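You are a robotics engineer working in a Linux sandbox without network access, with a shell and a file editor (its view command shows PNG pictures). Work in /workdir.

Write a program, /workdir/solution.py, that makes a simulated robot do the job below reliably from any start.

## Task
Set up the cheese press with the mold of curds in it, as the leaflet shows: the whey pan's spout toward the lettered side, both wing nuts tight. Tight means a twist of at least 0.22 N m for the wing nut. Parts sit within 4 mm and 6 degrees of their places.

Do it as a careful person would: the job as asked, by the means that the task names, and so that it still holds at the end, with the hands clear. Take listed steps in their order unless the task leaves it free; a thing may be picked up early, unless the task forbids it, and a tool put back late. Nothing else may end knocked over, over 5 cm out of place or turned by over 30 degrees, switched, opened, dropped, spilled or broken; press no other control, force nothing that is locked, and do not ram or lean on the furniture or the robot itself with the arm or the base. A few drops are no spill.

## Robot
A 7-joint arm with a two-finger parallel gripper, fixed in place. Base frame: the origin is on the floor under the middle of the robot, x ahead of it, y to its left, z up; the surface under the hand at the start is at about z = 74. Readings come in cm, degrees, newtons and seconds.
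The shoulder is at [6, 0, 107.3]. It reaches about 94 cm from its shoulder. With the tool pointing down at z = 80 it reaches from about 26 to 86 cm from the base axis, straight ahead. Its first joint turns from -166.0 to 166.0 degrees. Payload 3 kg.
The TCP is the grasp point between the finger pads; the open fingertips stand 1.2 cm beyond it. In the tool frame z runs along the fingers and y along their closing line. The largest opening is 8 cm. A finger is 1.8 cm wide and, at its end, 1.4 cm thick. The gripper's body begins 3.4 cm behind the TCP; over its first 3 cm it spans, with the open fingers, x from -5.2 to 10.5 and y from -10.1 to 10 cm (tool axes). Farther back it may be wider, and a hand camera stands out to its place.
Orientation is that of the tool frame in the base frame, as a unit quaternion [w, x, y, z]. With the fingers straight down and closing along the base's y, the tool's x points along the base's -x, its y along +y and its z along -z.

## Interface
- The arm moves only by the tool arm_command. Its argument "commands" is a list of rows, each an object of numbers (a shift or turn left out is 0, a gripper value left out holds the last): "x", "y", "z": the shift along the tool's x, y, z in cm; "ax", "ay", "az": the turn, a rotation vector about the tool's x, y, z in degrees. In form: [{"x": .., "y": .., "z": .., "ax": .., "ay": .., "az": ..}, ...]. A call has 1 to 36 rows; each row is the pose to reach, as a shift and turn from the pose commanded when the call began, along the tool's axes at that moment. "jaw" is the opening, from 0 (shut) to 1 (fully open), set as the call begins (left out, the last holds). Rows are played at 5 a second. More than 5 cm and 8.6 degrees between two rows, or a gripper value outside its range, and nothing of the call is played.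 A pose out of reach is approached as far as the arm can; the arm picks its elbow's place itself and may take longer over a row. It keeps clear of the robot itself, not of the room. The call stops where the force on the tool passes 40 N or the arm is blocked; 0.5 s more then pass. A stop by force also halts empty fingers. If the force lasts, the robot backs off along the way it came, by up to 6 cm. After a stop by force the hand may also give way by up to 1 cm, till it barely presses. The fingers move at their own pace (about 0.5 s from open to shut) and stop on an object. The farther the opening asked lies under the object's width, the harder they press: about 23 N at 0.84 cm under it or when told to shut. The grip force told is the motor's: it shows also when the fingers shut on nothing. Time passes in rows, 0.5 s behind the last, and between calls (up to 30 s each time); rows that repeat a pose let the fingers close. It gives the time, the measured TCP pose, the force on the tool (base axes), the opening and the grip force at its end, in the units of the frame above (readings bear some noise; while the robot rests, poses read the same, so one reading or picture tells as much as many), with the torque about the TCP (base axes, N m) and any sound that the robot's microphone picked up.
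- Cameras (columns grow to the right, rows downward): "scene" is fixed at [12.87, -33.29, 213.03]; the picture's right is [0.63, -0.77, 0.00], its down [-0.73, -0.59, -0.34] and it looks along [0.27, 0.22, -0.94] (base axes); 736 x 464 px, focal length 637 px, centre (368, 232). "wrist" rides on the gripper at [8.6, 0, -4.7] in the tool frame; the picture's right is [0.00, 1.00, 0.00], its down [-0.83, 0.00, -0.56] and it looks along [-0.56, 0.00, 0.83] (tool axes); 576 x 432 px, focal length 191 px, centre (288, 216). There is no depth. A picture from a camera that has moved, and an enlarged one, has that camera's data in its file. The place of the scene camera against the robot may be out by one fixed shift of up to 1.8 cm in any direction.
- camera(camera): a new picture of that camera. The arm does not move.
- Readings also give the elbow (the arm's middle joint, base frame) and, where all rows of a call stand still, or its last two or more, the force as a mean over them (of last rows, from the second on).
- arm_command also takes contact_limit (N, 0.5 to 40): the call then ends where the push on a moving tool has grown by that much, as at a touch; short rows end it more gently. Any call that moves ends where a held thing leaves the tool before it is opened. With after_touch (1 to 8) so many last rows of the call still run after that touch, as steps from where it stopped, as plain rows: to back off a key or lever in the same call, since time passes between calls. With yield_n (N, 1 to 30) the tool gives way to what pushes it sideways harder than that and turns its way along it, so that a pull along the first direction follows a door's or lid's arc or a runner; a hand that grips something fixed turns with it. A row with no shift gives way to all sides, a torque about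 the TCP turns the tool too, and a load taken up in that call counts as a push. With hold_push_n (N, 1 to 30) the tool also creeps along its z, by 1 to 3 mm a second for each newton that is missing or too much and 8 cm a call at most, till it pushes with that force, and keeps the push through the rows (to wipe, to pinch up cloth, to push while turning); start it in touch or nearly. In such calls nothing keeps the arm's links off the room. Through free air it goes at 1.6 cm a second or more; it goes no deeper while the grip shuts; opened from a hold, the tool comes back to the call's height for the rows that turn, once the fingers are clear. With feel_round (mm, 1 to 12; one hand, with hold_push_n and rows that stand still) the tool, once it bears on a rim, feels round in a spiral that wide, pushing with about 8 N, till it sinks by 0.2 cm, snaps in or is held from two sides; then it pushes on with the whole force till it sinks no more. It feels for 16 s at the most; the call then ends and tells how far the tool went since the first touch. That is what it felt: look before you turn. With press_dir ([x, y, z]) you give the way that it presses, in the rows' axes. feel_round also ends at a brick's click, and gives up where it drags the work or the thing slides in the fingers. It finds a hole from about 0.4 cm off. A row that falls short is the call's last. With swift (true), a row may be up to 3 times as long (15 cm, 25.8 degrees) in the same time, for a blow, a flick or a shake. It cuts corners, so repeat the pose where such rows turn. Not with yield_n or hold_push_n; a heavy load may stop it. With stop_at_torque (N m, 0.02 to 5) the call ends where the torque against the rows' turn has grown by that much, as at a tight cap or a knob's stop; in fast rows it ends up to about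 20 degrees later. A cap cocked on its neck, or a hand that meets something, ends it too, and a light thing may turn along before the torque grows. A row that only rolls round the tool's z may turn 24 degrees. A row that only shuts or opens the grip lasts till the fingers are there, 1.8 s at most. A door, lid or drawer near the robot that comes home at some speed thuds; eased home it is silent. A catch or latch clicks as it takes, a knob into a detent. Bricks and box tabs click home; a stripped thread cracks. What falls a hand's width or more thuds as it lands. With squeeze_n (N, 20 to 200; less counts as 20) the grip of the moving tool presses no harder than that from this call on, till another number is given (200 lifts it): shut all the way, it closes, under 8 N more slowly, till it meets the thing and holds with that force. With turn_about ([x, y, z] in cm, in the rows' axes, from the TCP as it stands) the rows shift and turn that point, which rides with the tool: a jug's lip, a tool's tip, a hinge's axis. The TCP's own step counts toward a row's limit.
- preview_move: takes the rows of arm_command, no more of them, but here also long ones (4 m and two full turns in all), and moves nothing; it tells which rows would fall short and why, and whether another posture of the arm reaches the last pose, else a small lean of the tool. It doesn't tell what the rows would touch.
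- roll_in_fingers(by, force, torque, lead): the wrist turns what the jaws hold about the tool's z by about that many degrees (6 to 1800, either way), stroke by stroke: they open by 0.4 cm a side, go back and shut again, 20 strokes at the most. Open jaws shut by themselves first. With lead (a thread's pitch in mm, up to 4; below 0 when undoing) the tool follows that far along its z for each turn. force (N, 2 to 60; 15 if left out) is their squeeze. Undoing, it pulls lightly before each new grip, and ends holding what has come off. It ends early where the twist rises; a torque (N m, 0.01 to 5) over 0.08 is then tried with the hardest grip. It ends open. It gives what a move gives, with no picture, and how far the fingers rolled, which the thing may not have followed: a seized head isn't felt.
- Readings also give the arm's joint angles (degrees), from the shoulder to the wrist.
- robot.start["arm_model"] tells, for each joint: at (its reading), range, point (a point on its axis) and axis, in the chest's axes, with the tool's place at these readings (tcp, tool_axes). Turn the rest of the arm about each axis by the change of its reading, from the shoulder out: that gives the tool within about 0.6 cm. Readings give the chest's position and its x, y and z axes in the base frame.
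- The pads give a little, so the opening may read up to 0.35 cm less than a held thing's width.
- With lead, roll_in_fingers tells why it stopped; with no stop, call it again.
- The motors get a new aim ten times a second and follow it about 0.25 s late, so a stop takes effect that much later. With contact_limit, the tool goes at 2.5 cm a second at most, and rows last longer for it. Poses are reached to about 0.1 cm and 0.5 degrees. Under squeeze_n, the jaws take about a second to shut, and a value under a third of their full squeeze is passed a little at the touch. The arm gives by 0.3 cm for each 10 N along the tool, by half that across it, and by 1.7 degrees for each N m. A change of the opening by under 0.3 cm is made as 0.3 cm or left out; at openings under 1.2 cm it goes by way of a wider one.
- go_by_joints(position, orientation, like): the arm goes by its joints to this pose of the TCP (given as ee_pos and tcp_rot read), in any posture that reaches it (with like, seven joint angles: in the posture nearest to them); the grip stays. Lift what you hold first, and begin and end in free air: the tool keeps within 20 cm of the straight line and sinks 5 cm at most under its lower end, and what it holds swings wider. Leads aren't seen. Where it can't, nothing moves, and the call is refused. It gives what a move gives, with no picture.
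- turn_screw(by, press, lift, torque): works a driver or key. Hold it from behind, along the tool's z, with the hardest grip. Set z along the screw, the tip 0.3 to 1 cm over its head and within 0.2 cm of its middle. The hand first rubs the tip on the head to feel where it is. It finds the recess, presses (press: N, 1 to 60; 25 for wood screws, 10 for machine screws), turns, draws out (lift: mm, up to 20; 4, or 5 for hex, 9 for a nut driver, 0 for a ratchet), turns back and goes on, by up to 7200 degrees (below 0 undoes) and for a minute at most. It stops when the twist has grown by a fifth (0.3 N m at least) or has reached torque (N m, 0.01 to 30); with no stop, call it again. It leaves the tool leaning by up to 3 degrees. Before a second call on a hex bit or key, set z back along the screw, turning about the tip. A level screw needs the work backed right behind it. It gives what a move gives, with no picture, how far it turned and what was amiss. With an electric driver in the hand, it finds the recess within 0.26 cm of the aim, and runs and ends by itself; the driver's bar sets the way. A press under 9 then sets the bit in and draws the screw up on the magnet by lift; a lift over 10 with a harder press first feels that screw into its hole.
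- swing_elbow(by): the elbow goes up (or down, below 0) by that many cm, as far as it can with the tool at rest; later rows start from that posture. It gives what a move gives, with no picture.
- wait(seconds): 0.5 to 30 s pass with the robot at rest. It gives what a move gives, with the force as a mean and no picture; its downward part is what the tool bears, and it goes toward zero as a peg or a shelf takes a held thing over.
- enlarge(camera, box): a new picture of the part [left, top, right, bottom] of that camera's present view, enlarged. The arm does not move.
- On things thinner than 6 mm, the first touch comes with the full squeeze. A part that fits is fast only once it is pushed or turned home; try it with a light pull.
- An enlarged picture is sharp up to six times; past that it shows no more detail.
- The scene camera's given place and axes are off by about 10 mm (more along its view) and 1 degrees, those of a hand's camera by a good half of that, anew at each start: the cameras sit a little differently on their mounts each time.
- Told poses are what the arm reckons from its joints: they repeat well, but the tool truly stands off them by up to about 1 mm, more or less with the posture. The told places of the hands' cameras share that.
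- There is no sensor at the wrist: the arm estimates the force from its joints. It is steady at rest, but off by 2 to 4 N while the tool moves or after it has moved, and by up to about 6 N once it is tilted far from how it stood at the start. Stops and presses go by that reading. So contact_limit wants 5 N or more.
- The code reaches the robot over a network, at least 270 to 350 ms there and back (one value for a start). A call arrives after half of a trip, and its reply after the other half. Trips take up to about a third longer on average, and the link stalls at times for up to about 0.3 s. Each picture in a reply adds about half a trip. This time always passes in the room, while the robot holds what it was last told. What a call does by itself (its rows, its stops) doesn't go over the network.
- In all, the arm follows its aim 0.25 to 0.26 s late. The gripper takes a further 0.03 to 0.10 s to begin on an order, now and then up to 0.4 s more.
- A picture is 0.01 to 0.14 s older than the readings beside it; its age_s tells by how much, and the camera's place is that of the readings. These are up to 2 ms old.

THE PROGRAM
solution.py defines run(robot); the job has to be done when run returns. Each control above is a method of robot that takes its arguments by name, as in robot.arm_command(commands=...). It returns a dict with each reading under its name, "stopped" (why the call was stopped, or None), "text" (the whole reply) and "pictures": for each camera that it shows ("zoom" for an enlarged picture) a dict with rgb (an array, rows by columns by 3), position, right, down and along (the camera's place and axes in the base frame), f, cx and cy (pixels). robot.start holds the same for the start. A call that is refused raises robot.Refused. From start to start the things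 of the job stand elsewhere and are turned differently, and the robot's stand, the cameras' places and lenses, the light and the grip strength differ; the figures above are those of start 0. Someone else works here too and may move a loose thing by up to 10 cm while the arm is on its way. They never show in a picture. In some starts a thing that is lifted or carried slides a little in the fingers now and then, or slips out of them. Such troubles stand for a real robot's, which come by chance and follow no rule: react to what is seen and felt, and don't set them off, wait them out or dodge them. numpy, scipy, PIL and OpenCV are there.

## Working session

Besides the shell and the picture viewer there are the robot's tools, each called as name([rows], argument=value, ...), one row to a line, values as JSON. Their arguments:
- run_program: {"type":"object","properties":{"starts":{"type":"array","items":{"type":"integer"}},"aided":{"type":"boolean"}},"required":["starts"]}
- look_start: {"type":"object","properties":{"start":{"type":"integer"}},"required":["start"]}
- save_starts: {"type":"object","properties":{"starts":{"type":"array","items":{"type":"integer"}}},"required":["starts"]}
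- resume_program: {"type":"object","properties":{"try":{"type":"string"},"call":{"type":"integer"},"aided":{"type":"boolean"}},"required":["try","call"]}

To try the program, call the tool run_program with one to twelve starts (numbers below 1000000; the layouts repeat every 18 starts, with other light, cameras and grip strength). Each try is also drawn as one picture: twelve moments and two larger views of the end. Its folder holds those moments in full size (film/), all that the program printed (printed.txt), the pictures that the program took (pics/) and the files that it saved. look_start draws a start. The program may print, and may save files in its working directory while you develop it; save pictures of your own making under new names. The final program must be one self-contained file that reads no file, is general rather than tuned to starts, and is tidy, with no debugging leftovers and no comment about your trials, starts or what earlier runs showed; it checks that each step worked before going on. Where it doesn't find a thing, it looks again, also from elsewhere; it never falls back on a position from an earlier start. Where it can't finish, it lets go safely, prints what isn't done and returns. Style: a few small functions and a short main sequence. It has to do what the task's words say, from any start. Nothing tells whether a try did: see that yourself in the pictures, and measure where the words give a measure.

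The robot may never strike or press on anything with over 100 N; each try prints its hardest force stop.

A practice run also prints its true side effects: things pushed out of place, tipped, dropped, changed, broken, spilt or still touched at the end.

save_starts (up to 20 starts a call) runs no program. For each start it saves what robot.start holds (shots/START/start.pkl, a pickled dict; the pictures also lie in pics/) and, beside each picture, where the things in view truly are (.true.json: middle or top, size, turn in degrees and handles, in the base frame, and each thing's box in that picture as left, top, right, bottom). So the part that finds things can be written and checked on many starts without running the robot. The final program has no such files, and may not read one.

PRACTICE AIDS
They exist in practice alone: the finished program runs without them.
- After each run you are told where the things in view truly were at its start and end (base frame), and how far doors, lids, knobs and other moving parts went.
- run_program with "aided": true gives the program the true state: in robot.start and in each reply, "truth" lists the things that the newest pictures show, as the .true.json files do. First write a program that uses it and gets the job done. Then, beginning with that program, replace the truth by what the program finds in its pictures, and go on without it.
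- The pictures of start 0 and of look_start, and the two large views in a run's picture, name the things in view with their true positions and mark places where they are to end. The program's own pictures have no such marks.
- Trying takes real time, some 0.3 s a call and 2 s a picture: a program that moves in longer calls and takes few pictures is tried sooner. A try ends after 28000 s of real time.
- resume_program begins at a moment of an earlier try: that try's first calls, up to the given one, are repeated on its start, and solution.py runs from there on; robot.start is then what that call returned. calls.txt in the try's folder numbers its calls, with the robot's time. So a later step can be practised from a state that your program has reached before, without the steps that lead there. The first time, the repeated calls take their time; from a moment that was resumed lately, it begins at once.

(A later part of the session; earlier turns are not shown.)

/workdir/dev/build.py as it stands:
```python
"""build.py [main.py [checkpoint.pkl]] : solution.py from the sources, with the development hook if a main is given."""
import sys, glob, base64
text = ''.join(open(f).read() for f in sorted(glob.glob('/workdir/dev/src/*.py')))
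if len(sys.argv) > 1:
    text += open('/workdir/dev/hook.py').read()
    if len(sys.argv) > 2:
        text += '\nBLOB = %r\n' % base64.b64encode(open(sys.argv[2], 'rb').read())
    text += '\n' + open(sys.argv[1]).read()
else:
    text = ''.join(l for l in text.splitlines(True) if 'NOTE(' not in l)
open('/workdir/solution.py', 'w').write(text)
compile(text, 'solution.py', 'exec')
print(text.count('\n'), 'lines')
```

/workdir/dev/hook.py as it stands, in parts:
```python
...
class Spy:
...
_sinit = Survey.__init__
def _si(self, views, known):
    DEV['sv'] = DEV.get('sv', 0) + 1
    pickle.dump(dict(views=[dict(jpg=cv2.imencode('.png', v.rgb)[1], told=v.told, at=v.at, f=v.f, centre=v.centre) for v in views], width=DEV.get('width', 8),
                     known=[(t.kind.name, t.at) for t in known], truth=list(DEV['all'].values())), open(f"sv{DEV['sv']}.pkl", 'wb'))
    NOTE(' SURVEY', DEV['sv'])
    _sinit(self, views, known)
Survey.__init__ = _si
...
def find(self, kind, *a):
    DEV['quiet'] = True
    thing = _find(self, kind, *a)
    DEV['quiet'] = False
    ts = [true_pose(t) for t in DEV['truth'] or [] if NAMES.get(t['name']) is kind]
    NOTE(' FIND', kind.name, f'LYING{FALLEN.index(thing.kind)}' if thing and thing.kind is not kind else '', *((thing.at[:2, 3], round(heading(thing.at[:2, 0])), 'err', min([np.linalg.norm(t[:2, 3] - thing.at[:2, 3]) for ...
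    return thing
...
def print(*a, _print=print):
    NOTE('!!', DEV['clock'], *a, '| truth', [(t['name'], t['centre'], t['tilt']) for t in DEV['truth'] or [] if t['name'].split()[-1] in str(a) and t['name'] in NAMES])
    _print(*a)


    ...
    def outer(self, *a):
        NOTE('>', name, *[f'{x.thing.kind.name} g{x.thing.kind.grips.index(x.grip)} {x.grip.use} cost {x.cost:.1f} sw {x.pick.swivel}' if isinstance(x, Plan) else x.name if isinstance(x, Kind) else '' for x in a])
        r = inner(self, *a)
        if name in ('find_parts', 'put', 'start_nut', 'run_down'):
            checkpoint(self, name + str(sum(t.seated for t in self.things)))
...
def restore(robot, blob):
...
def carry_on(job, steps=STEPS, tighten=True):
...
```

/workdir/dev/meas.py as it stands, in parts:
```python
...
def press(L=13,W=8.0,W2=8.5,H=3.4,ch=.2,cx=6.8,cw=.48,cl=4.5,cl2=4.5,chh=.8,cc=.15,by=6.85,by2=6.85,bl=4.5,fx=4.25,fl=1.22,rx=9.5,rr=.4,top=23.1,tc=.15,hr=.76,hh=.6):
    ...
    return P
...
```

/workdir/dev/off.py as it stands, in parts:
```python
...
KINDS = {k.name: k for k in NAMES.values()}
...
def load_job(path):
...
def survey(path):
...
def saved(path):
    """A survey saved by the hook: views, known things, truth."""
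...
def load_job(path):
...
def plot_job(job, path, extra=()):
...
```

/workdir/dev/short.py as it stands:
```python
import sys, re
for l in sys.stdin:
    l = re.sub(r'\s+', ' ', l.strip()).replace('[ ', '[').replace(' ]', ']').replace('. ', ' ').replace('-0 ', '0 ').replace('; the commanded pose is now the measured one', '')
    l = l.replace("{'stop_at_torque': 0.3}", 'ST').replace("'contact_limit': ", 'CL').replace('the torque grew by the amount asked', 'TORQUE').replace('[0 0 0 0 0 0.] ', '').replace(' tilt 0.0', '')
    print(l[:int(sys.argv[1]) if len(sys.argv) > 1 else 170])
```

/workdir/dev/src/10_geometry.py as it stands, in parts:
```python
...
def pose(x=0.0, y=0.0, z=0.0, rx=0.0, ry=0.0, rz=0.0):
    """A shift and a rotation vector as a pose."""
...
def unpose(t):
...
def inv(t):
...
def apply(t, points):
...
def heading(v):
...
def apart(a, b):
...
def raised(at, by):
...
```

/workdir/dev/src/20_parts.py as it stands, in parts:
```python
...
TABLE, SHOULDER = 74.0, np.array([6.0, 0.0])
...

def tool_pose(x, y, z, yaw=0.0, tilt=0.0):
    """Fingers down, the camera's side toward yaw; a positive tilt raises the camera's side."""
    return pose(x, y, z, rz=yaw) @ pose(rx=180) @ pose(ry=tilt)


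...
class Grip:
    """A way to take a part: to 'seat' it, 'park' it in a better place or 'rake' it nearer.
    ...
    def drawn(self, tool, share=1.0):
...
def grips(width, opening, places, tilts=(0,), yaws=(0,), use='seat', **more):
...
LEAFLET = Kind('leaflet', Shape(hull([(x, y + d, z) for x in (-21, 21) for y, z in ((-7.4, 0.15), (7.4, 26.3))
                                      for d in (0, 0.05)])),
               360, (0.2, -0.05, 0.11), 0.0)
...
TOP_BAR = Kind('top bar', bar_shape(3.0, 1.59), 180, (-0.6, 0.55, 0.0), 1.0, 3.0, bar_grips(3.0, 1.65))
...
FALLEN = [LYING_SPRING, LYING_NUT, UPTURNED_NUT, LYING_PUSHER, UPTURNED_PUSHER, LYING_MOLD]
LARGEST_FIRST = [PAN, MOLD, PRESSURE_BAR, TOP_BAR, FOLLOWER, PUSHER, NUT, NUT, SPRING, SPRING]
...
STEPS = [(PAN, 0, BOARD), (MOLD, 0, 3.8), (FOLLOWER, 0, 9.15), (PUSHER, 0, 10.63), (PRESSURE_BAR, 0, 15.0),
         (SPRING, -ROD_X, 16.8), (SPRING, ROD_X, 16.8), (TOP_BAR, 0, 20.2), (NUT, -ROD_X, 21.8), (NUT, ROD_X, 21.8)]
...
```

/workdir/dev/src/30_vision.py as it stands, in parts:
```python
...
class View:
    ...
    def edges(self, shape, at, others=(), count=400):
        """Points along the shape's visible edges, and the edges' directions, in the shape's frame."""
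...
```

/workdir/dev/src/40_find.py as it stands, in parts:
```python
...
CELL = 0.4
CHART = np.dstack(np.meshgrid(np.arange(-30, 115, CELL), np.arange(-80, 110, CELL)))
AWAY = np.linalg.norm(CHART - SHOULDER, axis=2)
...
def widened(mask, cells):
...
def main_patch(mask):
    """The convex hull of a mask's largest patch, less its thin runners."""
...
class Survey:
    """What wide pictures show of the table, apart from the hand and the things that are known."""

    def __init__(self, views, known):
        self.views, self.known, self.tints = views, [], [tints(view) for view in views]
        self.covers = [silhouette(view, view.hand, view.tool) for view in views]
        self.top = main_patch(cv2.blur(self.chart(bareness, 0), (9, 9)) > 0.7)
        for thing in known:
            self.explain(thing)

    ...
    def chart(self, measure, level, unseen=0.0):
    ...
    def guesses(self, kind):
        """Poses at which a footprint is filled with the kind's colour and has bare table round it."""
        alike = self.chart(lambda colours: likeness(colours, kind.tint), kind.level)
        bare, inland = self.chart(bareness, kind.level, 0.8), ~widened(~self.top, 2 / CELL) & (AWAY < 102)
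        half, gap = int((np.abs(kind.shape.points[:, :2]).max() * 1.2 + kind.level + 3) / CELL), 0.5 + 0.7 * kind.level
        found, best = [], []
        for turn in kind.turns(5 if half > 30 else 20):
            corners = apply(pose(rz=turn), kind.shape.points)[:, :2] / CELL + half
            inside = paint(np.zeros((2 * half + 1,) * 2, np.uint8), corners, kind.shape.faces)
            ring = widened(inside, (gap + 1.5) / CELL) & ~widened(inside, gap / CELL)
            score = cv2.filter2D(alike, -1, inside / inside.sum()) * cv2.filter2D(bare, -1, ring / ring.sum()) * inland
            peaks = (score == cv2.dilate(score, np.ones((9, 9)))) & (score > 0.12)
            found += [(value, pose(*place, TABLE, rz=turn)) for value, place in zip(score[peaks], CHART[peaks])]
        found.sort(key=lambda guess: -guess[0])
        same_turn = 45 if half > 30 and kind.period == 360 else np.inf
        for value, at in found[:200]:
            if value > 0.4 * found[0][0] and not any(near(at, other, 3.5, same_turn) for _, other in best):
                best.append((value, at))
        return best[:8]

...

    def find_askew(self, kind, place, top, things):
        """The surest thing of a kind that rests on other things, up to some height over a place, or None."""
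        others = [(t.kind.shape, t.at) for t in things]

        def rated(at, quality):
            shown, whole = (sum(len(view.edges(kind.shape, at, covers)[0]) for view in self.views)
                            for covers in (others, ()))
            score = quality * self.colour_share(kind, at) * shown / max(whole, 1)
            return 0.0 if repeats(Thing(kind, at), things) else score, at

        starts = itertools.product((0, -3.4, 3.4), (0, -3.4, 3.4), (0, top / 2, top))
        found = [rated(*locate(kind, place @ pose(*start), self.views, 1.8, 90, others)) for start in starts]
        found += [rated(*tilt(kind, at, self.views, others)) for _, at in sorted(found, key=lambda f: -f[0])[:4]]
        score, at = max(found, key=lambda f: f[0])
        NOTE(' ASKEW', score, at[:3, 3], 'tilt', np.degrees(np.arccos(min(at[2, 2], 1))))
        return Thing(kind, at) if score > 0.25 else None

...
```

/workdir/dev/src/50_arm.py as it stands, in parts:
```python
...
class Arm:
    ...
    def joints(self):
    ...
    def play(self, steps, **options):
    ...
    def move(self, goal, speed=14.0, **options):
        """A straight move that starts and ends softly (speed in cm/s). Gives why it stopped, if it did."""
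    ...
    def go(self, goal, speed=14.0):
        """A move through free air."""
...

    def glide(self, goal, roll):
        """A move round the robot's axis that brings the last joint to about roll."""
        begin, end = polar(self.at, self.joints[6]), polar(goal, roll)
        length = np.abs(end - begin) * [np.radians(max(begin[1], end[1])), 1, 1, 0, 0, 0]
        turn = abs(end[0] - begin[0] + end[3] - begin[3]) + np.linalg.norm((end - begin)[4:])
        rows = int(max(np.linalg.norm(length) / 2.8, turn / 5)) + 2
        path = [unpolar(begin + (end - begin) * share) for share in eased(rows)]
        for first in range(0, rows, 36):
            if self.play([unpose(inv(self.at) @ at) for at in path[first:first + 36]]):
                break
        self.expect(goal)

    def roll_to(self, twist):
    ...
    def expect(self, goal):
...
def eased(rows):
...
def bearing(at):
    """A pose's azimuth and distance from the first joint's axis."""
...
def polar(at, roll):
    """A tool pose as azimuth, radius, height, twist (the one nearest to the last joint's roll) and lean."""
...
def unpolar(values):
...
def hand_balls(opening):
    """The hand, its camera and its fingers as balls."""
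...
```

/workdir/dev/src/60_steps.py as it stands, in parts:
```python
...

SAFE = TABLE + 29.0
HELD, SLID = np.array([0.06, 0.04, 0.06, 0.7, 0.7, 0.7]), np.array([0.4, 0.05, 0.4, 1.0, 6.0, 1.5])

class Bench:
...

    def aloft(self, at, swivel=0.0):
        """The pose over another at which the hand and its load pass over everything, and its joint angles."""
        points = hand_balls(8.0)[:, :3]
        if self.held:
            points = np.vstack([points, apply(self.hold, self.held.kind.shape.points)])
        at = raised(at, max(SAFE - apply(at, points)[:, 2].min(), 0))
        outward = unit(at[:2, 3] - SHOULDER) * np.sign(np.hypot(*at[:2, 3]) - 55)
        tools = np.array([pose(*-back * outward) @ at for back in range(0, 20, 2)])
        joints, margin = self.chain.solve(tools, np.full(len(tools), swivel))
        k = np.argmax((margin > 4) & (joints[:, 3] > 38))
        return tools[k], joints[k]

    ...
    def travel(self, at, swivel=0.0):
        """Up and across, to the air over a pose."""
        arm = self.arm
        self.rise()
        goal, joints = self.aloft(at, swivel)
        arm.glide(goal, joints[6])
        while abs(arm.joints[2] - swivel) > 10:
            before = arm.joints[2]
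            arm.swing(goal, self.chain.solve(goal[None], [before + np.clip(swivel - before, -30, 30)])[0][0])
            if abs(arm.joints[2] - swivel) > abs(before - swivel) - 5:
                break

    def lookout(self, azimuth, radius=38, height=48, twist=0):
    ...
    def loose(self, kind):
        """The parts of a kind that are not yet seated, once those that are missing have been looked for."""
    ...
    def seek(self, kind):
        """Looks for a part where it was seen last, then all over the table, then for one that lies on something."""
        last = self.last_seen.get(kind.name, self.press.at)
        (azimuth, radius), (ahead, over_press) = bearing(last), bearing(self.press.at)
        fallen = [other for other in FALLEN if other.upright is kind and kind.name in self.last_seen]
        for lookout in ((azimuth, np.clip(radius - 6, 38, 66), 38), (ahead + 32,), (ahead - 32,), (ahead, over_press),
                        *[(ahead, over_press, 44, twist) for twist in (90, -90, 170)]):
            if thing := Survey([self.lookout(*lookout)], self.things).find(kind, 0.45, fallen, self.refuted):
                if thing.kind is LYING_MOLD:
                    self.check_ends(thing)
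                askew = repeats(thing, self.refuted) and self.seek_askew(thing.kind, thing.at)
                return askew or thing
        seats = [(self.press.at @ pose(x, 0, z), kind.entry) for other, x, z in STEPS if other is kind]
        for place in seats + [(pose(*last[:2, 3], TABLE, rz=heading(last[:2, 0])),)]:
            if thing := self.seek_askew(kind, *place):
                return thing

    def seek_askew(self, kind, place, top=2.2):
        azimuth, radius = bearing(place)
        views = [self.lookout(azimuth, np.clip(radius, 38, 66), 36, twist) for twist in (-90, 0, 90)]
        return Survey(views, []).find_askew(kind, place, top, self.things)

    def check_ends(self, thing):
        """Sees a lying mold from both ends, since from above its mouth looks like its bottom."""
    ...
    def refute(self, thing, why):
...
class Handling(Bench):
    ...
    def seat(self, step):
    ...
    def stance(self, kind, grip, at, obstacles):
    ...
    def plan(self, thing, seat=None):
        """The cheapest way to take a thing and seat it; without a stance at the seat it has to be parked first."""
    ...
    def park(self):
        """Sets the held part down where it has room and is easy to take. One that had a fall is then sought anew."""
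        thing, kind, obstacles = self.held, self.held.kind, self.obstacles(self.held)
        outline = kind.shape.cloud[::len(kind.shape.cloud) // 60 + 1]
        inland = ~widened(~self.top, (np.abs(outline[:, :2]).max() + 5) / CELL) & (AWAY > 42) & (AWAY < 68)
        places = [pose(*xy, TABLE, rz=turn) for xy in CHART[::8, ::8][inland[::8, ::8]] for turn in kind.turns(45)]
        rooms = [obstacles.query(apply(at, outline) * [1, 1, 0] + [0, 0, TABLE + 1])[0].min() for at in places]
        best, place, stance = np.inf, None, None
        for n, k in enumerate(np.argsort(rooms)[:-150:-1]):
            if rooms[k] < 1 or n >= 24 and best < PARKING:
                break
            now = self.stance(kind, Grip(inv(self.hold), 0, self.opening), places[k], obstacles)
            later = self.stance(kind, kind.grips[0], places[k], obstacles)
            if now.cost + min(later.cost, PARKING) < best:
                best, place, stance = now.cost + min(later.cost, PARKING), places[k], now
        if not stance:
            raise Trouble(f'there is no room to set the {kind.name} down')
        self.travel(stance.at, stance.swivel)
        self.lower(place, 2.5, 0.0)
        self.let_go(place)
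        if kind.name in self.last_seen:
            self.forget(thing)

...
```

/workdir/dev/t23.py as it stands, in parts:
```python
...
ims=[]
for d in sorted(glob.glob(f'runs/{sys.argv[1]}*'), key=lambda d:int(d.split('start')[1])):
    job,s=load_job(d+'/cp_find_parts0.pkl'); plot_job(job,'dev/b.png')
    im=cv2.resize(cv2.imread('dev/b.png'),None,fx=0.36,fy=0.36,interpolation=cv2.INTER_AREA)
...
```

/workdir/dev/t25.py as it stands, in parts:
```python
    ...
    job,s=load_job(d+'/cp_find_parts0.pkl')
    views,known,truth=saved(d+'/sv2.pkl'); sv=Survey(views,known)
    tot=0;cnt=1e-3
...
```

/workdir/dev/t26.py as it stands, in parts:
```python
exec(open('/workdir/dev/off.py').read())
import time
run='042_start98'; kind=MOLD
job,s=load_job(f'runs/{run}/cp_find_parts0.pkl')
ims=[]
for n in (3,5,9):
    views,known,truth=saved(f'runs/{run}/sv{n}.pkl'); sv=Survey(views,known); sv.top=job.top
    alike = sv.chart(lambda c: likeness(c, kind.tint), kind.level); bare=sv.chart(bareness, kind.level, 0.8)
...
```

View /workdir/dev/a.png

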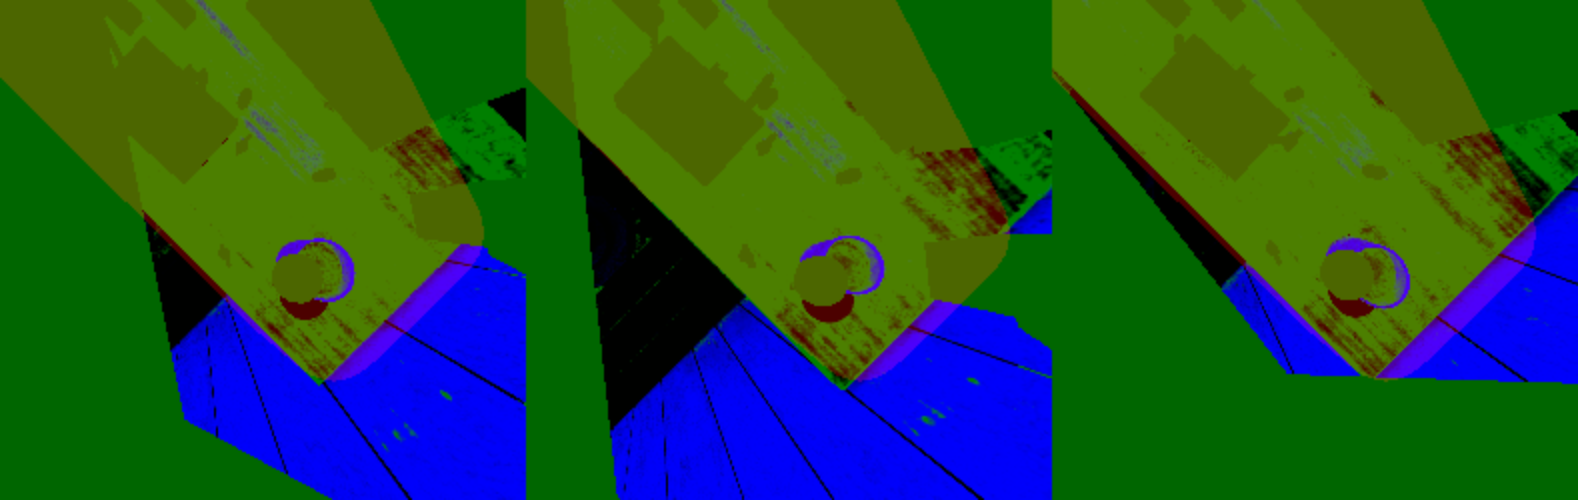

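```bash
cd /workdir; cat > dev/ed.py <<'E'
import glob
def sub(f, *pairs):
    p = glob.glob(f'/workdir/dev/src/{f}*')[0]; s = open(p).read()
    for a, b in pairs:
        assert s.count(a) == 1, (f, a, s.count(a))
        s = s.replace(a, b)
    open(p, 'w').write(s)
E
cat > dev/e1.py <<'E'
from ed import sub
sub('40',
 ("def __init__(self, views, known):", "def __init__(self, views, known, top=None):"),
 ("        self.top = main_patch(cv2.blur(self.chart(bareness, 0), (9, 9)) > 0.7)\n",
  "        self.top = main_patch(cv2.blur(self.chart(bareness, 0), (9, 9)) > 0.7) if top is None else top\n"),
 ("        bare, inland = self.chart(bareness, kind.level, 0.8), ~widened(~self.top, 2 / CELL) & (AWAY < 102)\n",
  "        bare = self.chart(bareness, kind.level, 0.8)\n        inland = ~widened(~self.top, (2 + kind.level) / CELL) & (AWAY < 102)\n"),
 ("def find_askew(self, kind, place, top, things):", "def find_askew(self, kind, things, place, height=2.2):"),
 ("(0, top / 2, top))", "(0, height / 2, height))"),
)
sub('50',
 ('''    def glide(self, goal, roll):
        """A move round the robot's axis that brings the last joint to about roll."""
        begin, end = polar(self.at, self.joints[6]), polar(goal, roll)
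        length = np.abs(end - begin) * [np.radians(max(begin[1], end[1])), 1, 1, 0, 0, 0]
        turn = abs(end[0] - begin[0] + end[3] - begin[3]) + np.linalg.norm((end - begin)[4:])
        rows = int(max(np.linalg.norm(length) / 2.8, turn / 5)) + 2
        path = [unpolar(begin + (end - begin) * share) for share in eased(rows)]
        for first in range(0, rows, 36):
            if self.play([unpose(inv(self.at) @ at) for at in path[first:first + 36]]):
                break
        self.expect(goal)
''', '''    def arc(self, goal, roll, bow):
        """A path round the robot's axis, bowed toward it by some cm, that brings the last joint to about roll."""
        begin, end = polar(self.at, self.joints[6]), polar(goal, roll)
        length = np.abs(end - begin) * [np.radians(max(begin[1], end[1])), 1, 1, 0, 0, 0] + [0, 3 * bow, 0, 0, 0, 0]
        turn = abs(end[0] - begin[0] + end[3] - begin[3]) + np.linalg.norm((end - begin)[4:])
        shares = eased(int(max(np.linalg.norm(length) / 2.8, turn / 5)) + 2)
        path = begin + np.outer(shares, end - begin)
        path[:, 1] = np.maximum(path[:, 1] - bow * np.sin(np.pi * shares), np.minimum(path[:, 1], 38))
        return [unpolar(values) for values in path]

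    def glide(self, path):
        for first in range(0, len(path), 36):
            if self.play([unpose(inv(self.at) @ at) for at in path[first:first + 36]]):
                break
        self.expect(path[-1])
'''))
sub('60',
 ('''    def aloft(self, at, swivel=0.0):
        """The pose over another at which the hand and its load pass over everything, and its joint angles."""
        points = hand_balls(8.0)[:, :3]
        if self.held:
            points = np.vstack([points, apply(self.hold, self.held.kind.shape.points)])
        at = raised(at, max(SAFE - apply(at, points)[:, 2].min(), 0))
''', '''    def bulk(self, at):
        """Points that line the hand and its load at a pose."""
        load = [apply(self.hold, self.held.kind.shape.points)] if self.held else []
        return apply(at, np.vstack([hand_balls(8.0)[:, :3], *load]))

    def leeway(self, tools):
        """How far the hand and its load stay from the walls at each pose, as far as that matters."""
        gaps = cKDTree(self.scenery).query([self.bulk(at) for at in tools], distance_upper_bound=LEEWAY)[0]
        return np.minimum(gaps.min(axis=1), LEEWAY)

    def aloft(self, at, swivel=0.0):
        """The pose over another at which the hand and its load pass over everything, and its joint angles."""
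        at = raised(at, max(SAFE - self.bulk(at)[:, 2].min(), 0))
'''),
 ("k = np.argmax((margin > 4) & (joints[:, 3] > 38))", "k = np.argmax(self.leeway(tools) + (margin > 4) * (joints[:, 3] > 38))"),
 ("        arm.glide(goal, joints[6])\n",
  "        paths = [arm.arc(goal, joints[6], bow) for bow in (0, 8, 16, 24)]\n        arm.glide(max(paths, key=lambda path: self.leeway(path).min()))\n"),
 ("SAFE = TABLE + 29.0\n", "SAFE, LEEWAY = TABLE + 29.0, 4.0\n"),
 ('''        fallen = [other for other in FALLEN if other.upright is kind and kind.name in self.last_seen]
''', '''        fallen, surveys = [other for other in FALLEN if other.upright is kind and kind.name in self.last_seen], []
'''),
 ('''            if thing := Survey([self.lookout(*lookout)], self.things).find(kind, 0.45, fallen, self.refuted):
''', '''            surveys.append(Survey([self.lookout(*lookout)], self.things, self.top))
            if thing := surveys[-1].find(kind, 0.45, fallen, self.refuted):
'''),
 ('''        seats = [(self.press.at @ pose(x, 0, z), kind.entry) for other, x, z in STEPS if other is kind]
        for place in seats + [(pose(*last[:2, 3], TABLE, rz=heading(last[:2, 0])),)]:
            if thing := self.seek_askew(kind, *place):
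                return thing

    def seek_askew(self, kind, place, top=2.2):
        azimuth, radius = bearing(place)
        views = [self.lookout(azimuth, np.clip(radius, 38, 66), 36, twist) for twist in (-90, 0, 90)]
        return Survey(views, []).find_askew(kind, place, top, self.things)
''', '''        seats = [(self.press.at @ pose(x, 0, z), kind.entry) for other, x, z in STEPS if other is kind]
        hints = (survey.find_askew(kind, self.things, at) for survey in surveys for _, at in survey.guesses(kind)[:3])
        for place in itertools.chain(seats, [(on_table(last),)], ((on_table(hint.at),) for hint in hints if hint)):
            if thing := self.seek_askew(kind, *place):
                return thing

    def seek_askew(self, kind, place, *height):
        azimuth, radius = bearing(place)
        views = [self.lookout(azimuth, np.clip(radius, 38, 66), 36, twist) for twist in (-90, 0, 90)]
        return Survey(views, [], self.top).find_askew(kind, self.things, place, *height)
'''),
 ("            now = self.stance(kind, Grip(inv(self.hold), 0, self.opening), places[k], obstacles)\n",
  "            now = self.stance(kind, Grip(inv(self.hold), 0, self.opening), raised(places[k], 0.6), obstacles)\n"),
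)
sub('20', ("def tool_pose(", "def on_table(at):\n    return pose(*at[:2, 3], TABLE, rz=heading(at[:2, 0]))\n\n\ndef tool_pose("))
E
cd dev && python3 e1.py && cd .. && sed -i 's/def _si(self, views, known):/def _si(self, views, known, *top):/; s/_sinit(self, views, known)/_sinit(self, views, known, *top)/' dev/hook.py && awk 'length>120{print FILENAME": "FNR": "$0}' dev/src/*.py
cat > dev/t27.py <<'E'
exec(open('/workdir/dev/off.py').read())
import time
NOTE=print
run=sys.argv[1]; kind=KINDS[sys.argv[2]]
job,s=load_job(f'runs/{run}/cp_find_parts0.pkl')
for n in sys.argv[3:]:
    views,known,truth=saved(f'runs/{run}/sv{n}.pkl'); sv=Survey(views,known,job.top)
    g=sv.guesses(kind); print(n,[(round(float(v),2),at[:2,3]) for v,at in g])
    t=sv.find(kind,0.45,[o for o in FALLEN if o.upright is kind]); print('  find',t and (t.kind.angle,t.at[:3,3]))
    if not t:
      for v,at in g[:3]:
        t0=time.time(); sv.find_askew(kind,known,at); print('  ',round(time.time()-t0))
E
python3 dev/t27.py 042_start98 mold 3 4 5 8 9; cat dev/main8.py dev/main14.py
```

```text
3 [(0.17, array([76.8, -4.8])), (0.16, array([90.4, -8.8])), (0.15, array([98.4, -0.8])), (0.13, array([69.6,  0.8]))]
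  find None
 ASKEW 0.51517123 [71.51 -4.14 75.03] tilt 11.749468312540412
   5
 ASKEW 0.14945515 [ 97.4  -14.79  75.61] tilt 1.45500243160105
   5
 ASKEW 0.2437857 [104.93   1.62  76.34] tilt 13.638677830422383
   3
4 []
  find None
5 [(0.39, array([50. , 79.2])), (0.18, array([76.8, -3.6]))]
  find None
 ASKEW 0.35249195 [48.97 84.25 76.2 ] tilt 0.0
   5
 ASKEW 0.47080526 [71.6  -4.11 74.96] tilt 11.744385358462324
   5
8 [(0.39, array([50. , 79.2])), (0.17, array([76.8, -3.6]))]
  find None
 ASKEW 0.3432337 [48.97 84.23 76.2 ] tilt 0.0
   5
 ASKEW 0.4590808 [71.61 -4.09 74.94] tilt 11.711826754439276
   5
9 [(0.5, array([49.2, 80.4]))]
  find None
 ASKEW 0.15909515 [49.81 81.66 73.24] tilt 21.893892527633447
   6
def main(robot):
    job = restore(robot, BLOB)
    carry_on(job)
def main(robot):
    job = restore(robot, BLOB)
    mold = job.loose(MOLD)[0]
    job.forget(mold)
    carry_on(job, STEPS[1:3], False)
ATTEMPTS = 5
```

```bash
cd /workdir; cat > dev/e2.py <<'E'
from ed import sub
sub('40',
 ('''    def scenery(self):
        """Points on walls along the table's far edges, and on whatever else of some size stands on it."""
''', '''    def clutter(self):
        """Where something of some size that is no part of the job stands on the table."""
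        foreign = np.uint8((self.chart(bareness, 0, 1) < 0.3) & self.top & (AWAY > 55))
        return widened(cv2.erode(foreign, np.ones((9, 9))), 6 / CELL)

    def scenery(self):
        """Points on the clutter, and on walls along the table's far edges."""
'''),
 ('''        foreign = np.uint8((self.chart(bareness, 0, 1) < 0.3) & self.top & (AWAY > 55))
        clutter = CHART[::4, ::4][widened(cv2.erode(foreign, np.ones((9, 9))), 6 / CELL)[::4, ::4]]
''', '''        clutter = CHART[::4, ::4][self.clutter()[::4, ::4]]
'''))
sub('60', ("self.scenery, self.top = survey.scenery(), survey.top\n", "self.scenery, self.top = survey.scenery(), survey.top & ~survey.clutter()\n"))
E
cd dev && python3 e2.py; cd ..; cat > dev/t28.py <<'E'
exec(open('/workdir/dev/off.py').read())
ims=[]
for d in sorted(glob.glob(f'runs/{sys.argv[1]}*'), key=lambda d:int(d.split('start')[1])):
    job,s=load_job(d+'/cp_find_parts0.pkl')
    views,known,truth=saved(d+'/sv2.pkl'); sv=Survey(views,known)
    found = [sv.find(LEAFLET, 0.3)] + [sv.find(kind) for kind in LARGEST_FIRST]
    errs=[min(apart(f.at,t.at) for t in job.things if t.kind is f.kind) if f else -1 for f in found]
    print(d,np.round(errs,1),flush=True)
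    job.top=sv.top&~sv.clutter(); plot_job(job,'dev/b.png')
    s=pickle.load(open(d+'/cp_find_parts0.pkl','rb'))
    pickle.dump(np.packbits(job.top),open(d+'/top.pkl','wb'))
    im=cv2.resize(cv2.imread('dev/b.png'),None,fx=0.36,fy=0.36,interpolation=cv2.INTER_AREA)
    cv2.putText(im,d.split('start')[1],(5,15),0,0.5,(255,255,255)); ims.append(cv2.copyMakeBorder(im,1,1,1,1,0,value=(255,255,255)))
while len(ims)%6: ims.append(0*ims[0])
cv2.imwrite('dev/a.png',np.vstack([np.hstack(ims[i:i+6]) for i in range(0,len(ims),6)]))
E
python3 dev/t28.py 042
```

```text
runs/042_start90 [0. 0. 0. 0. 0. 0. 0. 0. 0. 0. 0.]
runs/042_start91 [0. 0. 0. 0. 0. 0. 0. 0. 0. 0. 0.]
runs/042_start92 [0. 0. 0. 0. 0. 0. 0. 0. 0. 0. 0.]
runs/042_start93 [0. 0. 0. 0. 0. 0. 0. 0. 0. 0. 0.]
runs/042_start94 [0. 0. 0. 0. 0. 0. 0. 0. 0. 0. 0.]
runs/042_start95 [0. 0. 0. 0. 0. 0. 0. 0. 0. 0. 0.]
runs/042_start96 [0. 0. 0. 0. 0. 0. 0. 0. 0. 0. 0.]
runs/042_start97 [0. 0. 0. 0. 0. 0. 0. 0. 0. 0. 0.]
runs/042_start98 [0. 0. 0. 0. 0. 0. 0. 0. 0. 0. 0.]
runs/042_start99 [0. 0. 0. 0. 0. 0. 0. 0. 0. 0. 0.]
runs/042_start100 [0. 0. 0. 0. 0. 0. 0. 0. 0. 0. 0.]
runs/042_start101 [0. 0. 0. 0. 0. 0. 0. 0. 0. 0. 0.]
```

View /workdir/dev/a.png

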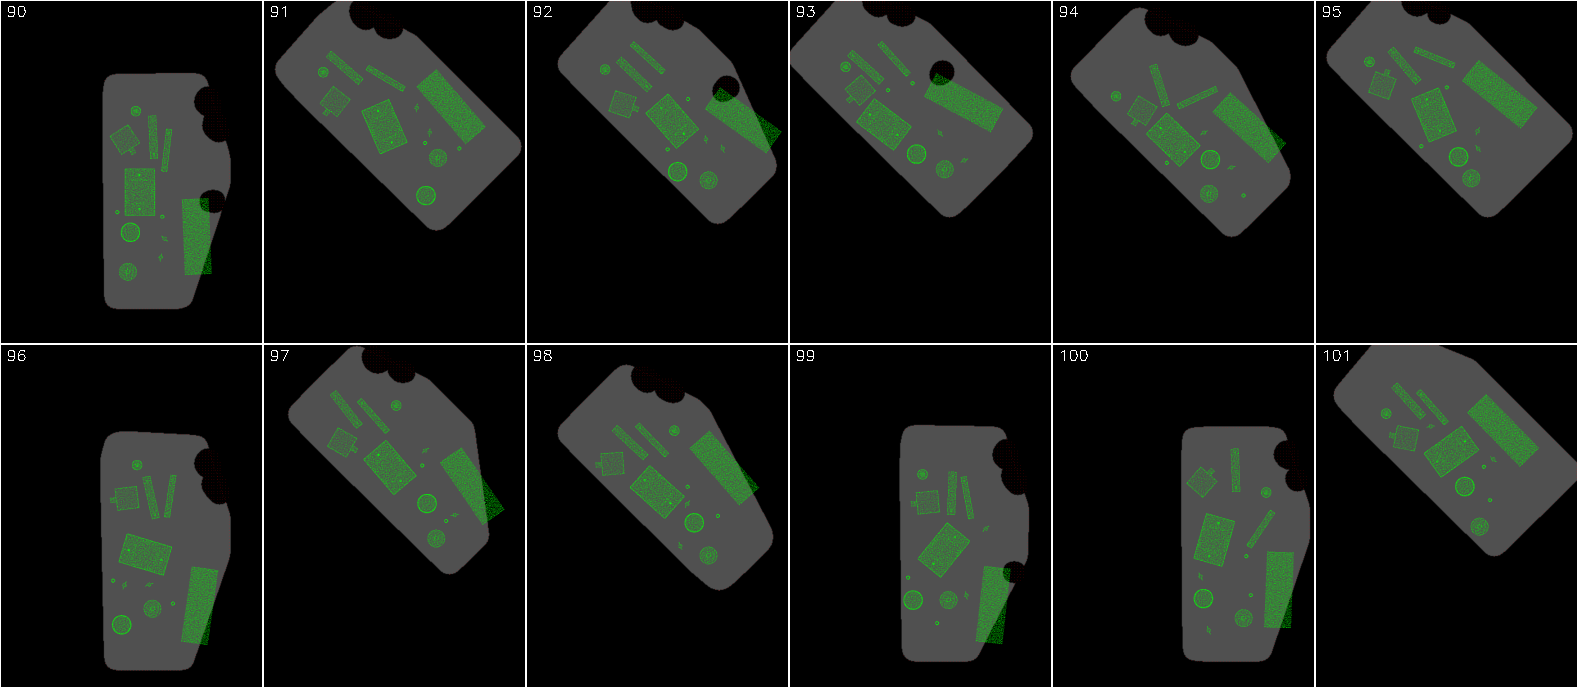

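```bash
cd /workdir; cat > dev/e3.py <<'E'
from ed import sub
sub('20',
 ("    release: float = 0.0\n", "    dip: float = 0.0        # how far the fingers may sink till they bear on a bar that they rake by its top\n    release: float = 0.0\n"),
 ("    return found\n", "    on_top = [(x, 0.3 - width / 2, height + 1.75) for x in (0, 3, -3)]\n    return found + grips(0, 5.0, on_top, (48,), (90,), 'rake', pull=3.5, dip=0.8)\n"),
)
sub('60',
 ('''with a finger behind it."""
        arm, begin = self.arm, self.arm.at
''', '''with the fingers behind it or on it."""
        arm = self.arm
        if plan.grip.dip:
            arm.move(raised(arm.at, -plan.grip.dip), 1.0, contact_limit=5)
        begin = arm.at
'''),
 ("arm.go(plan.grip.drawn(begin, -0.1) @ arm.at, 4)", "arm.go(raised(plan.grip.drawn(begin, -0.1) @ arm.at, plan.grip.dip), 4)"),
)
E
cd dev && python3 e3.py; cd ..; cat > dev/t29.py <<'E'
exec(open('/workdir/dev/off.py').read())
job,s=load_job('runs/042_start95/cp_put7.pkl')
bar=[t for t in job.things if t.kind is TOP_BAR][0]
for d in np.arange(-6,1.6,0.75):
    bar.at=pose(32.4+0.29*d,86.2+0.96*d,TABLE,rz=158)
    p=job.plan(bar,job.seat(STEPS[7]))
    print(round(bearing(bar.at)[1],1),p.cost,p.grip and (p.grip.use,p.grip.pull,p.grip.dip,p.grip.at[:3,3],p.pick.swivel))
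E
python3 dev/t29.py
```

```text
84.1 10.08280363415103 ('rake', 7.5, 0.0, array([-6.  ,  3.3 ,  1.85]), np.int64(0))
84.9 10.379551303635706 ('rake', 7.5, 0.0, array([-6. ,  2.8,  2.4]), np.int64(-25))
85.6 11.52165503366328 ('rake', 3.5, 0.8, array([-3. , -1.2,  3.4]), np.int64(-25))
86.4 11.437498955560809 ('rake', 3.5, 0.8, array([-3. , -1.2,  3.4]), np.int64(-25))
87.1 11.3632689498316 ('rake', 3.5, 0.8, array([-3. , -1.2,  3.4]), np.int64(-25))
87.9 11.299919690844686 ('rake', 3.5, 0.8, array([-3. , -1.2,  3.4]), np.int64(-25))
88.6 11.23229785551008 ('rake', 3.5, 0.8, array([-3. , -1.2,  3.4]), np.int64(-25))
89.4 11.312523849128215 ('rake', 3.5, 0.8, array([-3. , -1.2,  3.4]), np.int64(-25))
90.2 11.3297760888515 ('rake', 3.5, 0.8, array([ 0. , -1.2,  3.4]), np.int64(-25))
90.9 inf None
91.7 inf None
```

```bash
cd /workdir; cat > dev/main15.py <<'E'
def main(robot):
    job = restore(robot, BLOB)
    job.refute(job.loose(TOP_BAR)[0], '')
    carry_on(job, STEPS[7:8], False)
ATTEMPTS = 6
E
python3 dev/build.py dev/main15.py runs/042_start95/cp_put7.pkl; grep -n '^ *250\b\|^250' runs/042_start95/calls.txt | cut -c1-200
```

```text
1749 lines
250:250 514.0 s arm_command
```

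resume_program(try="042_start95", call=250, aided=true)

```text
start 95: the program ran to its end; ended at 730 s after 95 calls; force stops 0; side effects: none; picture: runs/043_start95/film.png
truly, at the start (base frame, cm): cheese press middle [35.6, 46.6, 85.5], turned -68.0 degrees; whey pan middle [7.5, 64.4, 75.0], turned 160.0 degrees; cheese mold middle [49.3, 23.2, 78.1], turned -50.0 degrees; follower disc middle [56.4, 11.3, 75.6], turned -22.0 degrees; pusher block middle [-0.1, 76.0, 76.2], turned 41.0 degrees; pressure bar middle [19.3, 73.9, 74.9], turned -50.0 degrees; press spring middle [28.6, 29.2, 75.7], turned 98.0 degrees; press spring middle [42.7, 61.8, 75.7], turned 136.0 degrees; top bar middle [36.0, 78.4, 74.8], turned -22.0 degrees; wing nut middle [60.3, 27.8, 75.2], turned -53.0 degrees; wing nut middle [59.9, 37.5, 75.2], turned 63.0 degrees
truly, at the end (base frame, cm): cheese press middle [35.6, 46.6, 85.5], turned -68.0 degrees; whey pan middle [34.0, 45.8, 78.4], turned -67.0 degrees; cheese mold middle [35.3, 46.5, 81.9], turned -26.0 degrees; follower disc middle [35.3, 46.7, 84.8], turned 31.0 degrees; pusher block middle [35.3, 46.7, 86.8], turned 4.0 degrees; pressure bar middle [35.2, 46.5, 89.9], turned -68.0 degrees; press spring middle [31.9, 55.1, 92.5], turned 103.0 degrees; press spring middle [39.0, 37.7, 92.5], turned 174.0 degrees; top bar middle [32.4, 86.1, 74.8], turned -22.0 degrees; wing nut middle [60.3, 27.8, 75.2], turned -53.0 degrees; wing nut middle [59.9, 37.5, 75.2], turned 63.0 degrees
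Again: the top bar is not where it was.
Again: the top bar is not where it was.
Again: the top bar is not where it was.
Not done: the top bar is not in its place.
```

```bash
cd /workdir; python3 dev/short.py 250 < runs/043_start95/log.txt | head -44
```

```text
#1 515s wai 0 {'seconds': 0.5} -> [31.66 83.71 103.8] F [0.7 2.1 -0.1] M [-0.05 0.02 0.14] w 6.98 0.0 -182
> seek top bar
#3 524s arm 36 [-9.79 5.68 -17.87 -49.69 -8.28 152.87] -> [29.79 63.92 111.2] F [-2 1.7 -1.1] M [-0.14 -0.18 0.06] w 6.98 0.1 [113 32 -57 85 28 74 -34]
#4 527s arm 9 [2.21 0.25 -1.01 -1 4.07 18.57] -> [29.41 61.72 111.96] F [-0.2 1.1 0.8] M [-0.17 -0.04 0.08] w 6.98 0.1 [116 32 -62 85 28 80 -16]
#5 529s go_ 0 -> [29.52 61.66 111.97] F [0.6 0.4 1.] M [-0.05 0.04 0.07] w 6.98 0.1 [93 21 -28 86 10 76 -6]
#6 530s go_ 0 -> [29.52 61.62 111.93] F [0.4 0.8 -0.5] M [0.05 -0.06 0.04] w 6.98 0.1 [68 19 2 86 -1 75 0]
SURVEY 1
FIND top bar [32.39 86.29] 158 err 0.09 TRUE [([32.4, 86.2, 74.8], 0)] 0
> reach top bar g44 rake cost 11.4 sw -25
#14 544s arm 36 [-19.74 4.94 7.1 54.92 -11.29 -145.39] -> [31.88 81.82 104.88] F [0.8 0.8 1.5] M [-0.01 0.18 0.18] w 6.98 0.1 [59 45 19 72 -31 25 -132]
#15 547s arm 11 [1 -1.65 2.92 1.8 6.45 -24.64] -> [32.05 85.17 103.67] F [2.3 1.3 1.1] M [-0.23 0.25 0.3] w 6.98 0.0 [60 53 20 63 -39 20 -152]
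#16 549s go_ 0 -> [32.04 85.16 103.8] F [0.7 1.5 -0.3] M [-0.01 0.18 0.22] w 6.98 0.1 [78 51 -7 65 1 16 -173]
#17 551s go_ 0 -> [32.02 85.17 103.79] F [0.8 0.1 1.4] M [-0.02 0.19 0.31] w 6.98 0.1 [90 54 -26 64 31 18 -190]
#18 552s arm 2 {'jaw': 0.62} -> [32.07 85.14 103.8] F [1.3 -0.3 1.3] M [-0.02 0.21 0.34] w 4.98 0.0 -190
fit p9 top bar q 0.91 at [32.39 86.26 74.] moved [0.01 -0.03 0 0 0 -0.] err [-0.01 0.06 0.] 0.3 true tilt 0
#20 562s arm 36 [-15.2 0.03 13.62 -0.02 0 -0.02] {CL12} -> [32.09 85.05 83.32] F [0.5 1.4 2.7] M [-0.25 0.26 0.27] w 4.98 0.0 [84 76 -17 53 29 5 -190]
fit p10 top bar q 0.98 at [32.39 86.21 74.] moved [0.02 -0.05 0 0 0 -0.03] err [-0.01 0.01 0.] 0.3 true tilt 0
#22 565s arm 7 [-2.59 -0.03 2.35 -0.03 0 -0.] {CL12} -> [32.03 85.05 79.8] F [-0.7 1.5 1.3] M [-0.28 0.07 0.1] w 4.98 0.0 -189
#23 567s arm 5 [-1.86 0 1.67 0 0 0.] {CL8} -> [32.05 85.13 77.38] F [-0.4 2.4 0.7] M [-0.35 0.05 -0.04] w 4.98 0.0 -185
> rake top bar g44 rake cost 11.4 sw -25
#24 569s arm 4 [-0.59 0 0.54 0 0 0.] {CL5} -> [32.04 85.08 77.12] F [0.1 2.8 1.3] M [-0.29 0.09 0.08] w 4.98 0.1 -184 stopped in row 4: TOUCH; the commanded pose now lies on the
#25 571s arm 7 [-2.34 0 -2.6 0 0 0.] {CL9} -> [30.71 81.81 77.06] F [0.4 0.5 0.8] M [0.01 0.09 0.18] w 4.98 0.0 -188
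#26 572s arm 2 [0.83 0 -0.28 0 0 0.] -> [30.86 82.08 77.93] F [0.8 0.7 -1.] M [0.15 0.18 0.25] w 4.98 0.1 -188
> recover
#27 573s arm 2 {'jaw': 0.62} -> [30.85 82.1 77.92] F [1.1 0.4 -1.2] M [0.17 0.2 0.26] w 4.98 0.1 -188
#28 576s arm 10 [19.22 0.03 -17.3 0 0 0.] -> [30.85 82.08 103.8] F [0.6 1 0.4] M [-0.01 0.13 0.23] w 4.98 0.0 [86 45 -16 78 16 11 -184]
> reach top bar g46 rake cost 11.4 sw -25
#29 579s arm 3 [-0.02 -2.97 -0.02 0.04 -0.01 0.04] -> [28.12 83.21 103.82] F [0.9 1.5 0.7] M [-0.07 0.11 0.27] w 4.98 0.0 -179
#30 580s arm 2 {'jaw': 0.62} -> [28.12 83.2 103.82] F [1 1.2 1.] M [-0.06 0.13 0.3] w 4.98 0.0 -179
fit p11 top bar q 0.37 at [31.25 83.43 74.] moved [0.1 -0.03 0 0 0 -0.02] err [-1.15 -2.67 0.] 0.3 true tilt 0
!! 580.0 Again: the top bar is not where it was | truth [('pressure bar', [35.2, 46.5, 89.9], 0), ('top bar', [32.4, 86.1, 74.8], 0)]
> recover
#32 582s arm 2 {'jaw': 0.62} -> [28.12 83.2 103.81] F [1.2 1.1 1.] M [-0.06 0.15 0.31] w 4.98 0.1 -179
> seek top bar
#33 590s arm 36 [-5.96 8.25 -17.13 -55.01 -11.75 145.16] -> [29.51 64.63 110.82] F [-1.6 0.8 0.2] M [-0.17 -0.27 0.12] w 4.98 0.0 [115 32 -58 87 28 70 -40]
#34 593s arm 11 [2.81 0.19 -1.43 -2.12 6.36 24.81] -> [29.49 61.69 111.96] F [-0.4 1.4 0.1] M [-0.14 0.02 0.05] w 4.98 0.1 [117 32 -63 85 29 80 -17]
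#35 595s go_ 0 -> [29.52 61.65 111.97] F [-0.5 0.1 0.1] M [-0.1 -0.11 0.19] w 4.98 0.0 [94 21 -30 86 11 76 -6]
#36 597s go_ 0 -> [29.53 61.63 111.95] F [0 -0.6 1.3] M [-0.03 -0.04 0.06] w 4.98 0.0 [67 19 2 86 -1 75 0]
SURVEY 2
FIND top bar [32.36 86.3] 158 err 0.2 TRUE [([32.4, 86.1, 74.8], 0)] 0
> reach top bar g44 rake cost 11.4 sw -25
#44 611s arm 36 [-19.68 4.97 7.11 55.01 -11.04 -145.51] -> [31.82 81.85 104.84] F [0 1.2 0.5] M [-0.08 0.1 0.14] w 4.98 0.1 [59 45 19 72 -31 26 -132]
#45 614s arm 11 [0.99 -1.65 2.91 1.77 6.46 -24.66] -> [32.02 85.06 103.7] F [0 1.9 0.4] M [-0.2 0.15 0.24] w 4.98 0.2 [60 53 19 63 -40 21 -151]
#46 616s go_ 0 -> [32 85.09 103.81] F [0.9 0.9 0.9] M [-0.09 0.21 0.31] w 4.98 0.0 [78 51 -7 66 1 16 -174]
```

```bash
cd /workdir; cat > dev/e4.py <<'E'
from ed import sub
sub('60',
 ("            arm.move(raised(arm.at, -plan.grip.dip), 1.0, contact_limit=5)\n", "            arm.move(raised(arm.at, -plan.grip.dip), 1.0, contact_limit=5)\n            arm.go(raised(arm.at, -0.25))\n"),
 ("arm.move(plan.grip.drawn(begin) @ begin, 2.5, contact_limit=9)", "arm.move(plan.grip.drawn(begin) @ begin, 2.5, contact_limit=15 if plan.grip.dip else 9)"),
)
E
cd dev && python3 e4.py; cd ..; python3 dev/build.py dev/main15.py runs/042_start95/cp_put7.pkl
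```

```text
1750 lines
```

resume_program(try="042_start95", call=250, aided=true)

```text
start 95: the program ran to its end; ended at 732 s after 98 calls; force stops 0; side effects: none; picture: runs/044_start95/film.png
truly, at the start (base frame, cm): cheese press middle [35.6, 46.6, 85.5], turned -68.0 degrees; whey pan middle [7.5, 64.4, 75.0], turned 160.0 degrees; cheese mold middle [49.3, 23.2, 78.1], turned -50.0 degrees; follower disc middle [56.4, 11.3, 75.6], turned -22.0 degrees; pusher block middle [-0.1, 76.0, 76.2], turned 41.0 degrees; pressure bar middle [19.3, 73.9, 74.9], turned -50.0 degrees; press spring middle [28.6, 29.2, 75.7], turned 98.0 degrees; press spring middle [42.7, 61.8, 75.7], turned 136.0 degrees; top bar middle [36.0, 78.4, 74.8], turned -22.0 degrees; wing nut middle [60.3, 27.8, 75.2], turned -53.0 degrees; wing nut middle [59.9, 37.5, 75.2], turned 63.0 degrees
truly, at the end (base frame, cm): cheese press middle [35.6, 46.6, 85.5], turned -68.0 degrees; whey pan middle [34.0, 45.8, 78.4], turned -67.0 degrees; cheese mold middle [35.3, 46.5, 81.9], turned -26.0 degrees; follower disc middle [35.3, 46.7, 84.8], turned 31.0 degrees; pusher block middle [35.3, 46.7, 86.8], turned 4.0 degrees; pressure bar middle [35.2, 46.5, 89.9], turned -68.0 degrees; press spring middle [31.9, 55.1, 92.5], turned 103.0 degrees; press spring middle [39.0, 37.7, 92.5], turned 174.0 degrees; top bar middle [32.4, 86.2, 74.8], turned -22.0 degrees; wing nut middle [60.3, 27.8, 75.2], turned -53.0 degrees; wing nut middle [59.9, 37.5, 75.2], turned 63.0 degrees
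Again: the top bar is not where it was.
Again: the top bar is not where it was.
Again: the top bar is not where it was.
Not done: the top bar is not in its place.
```

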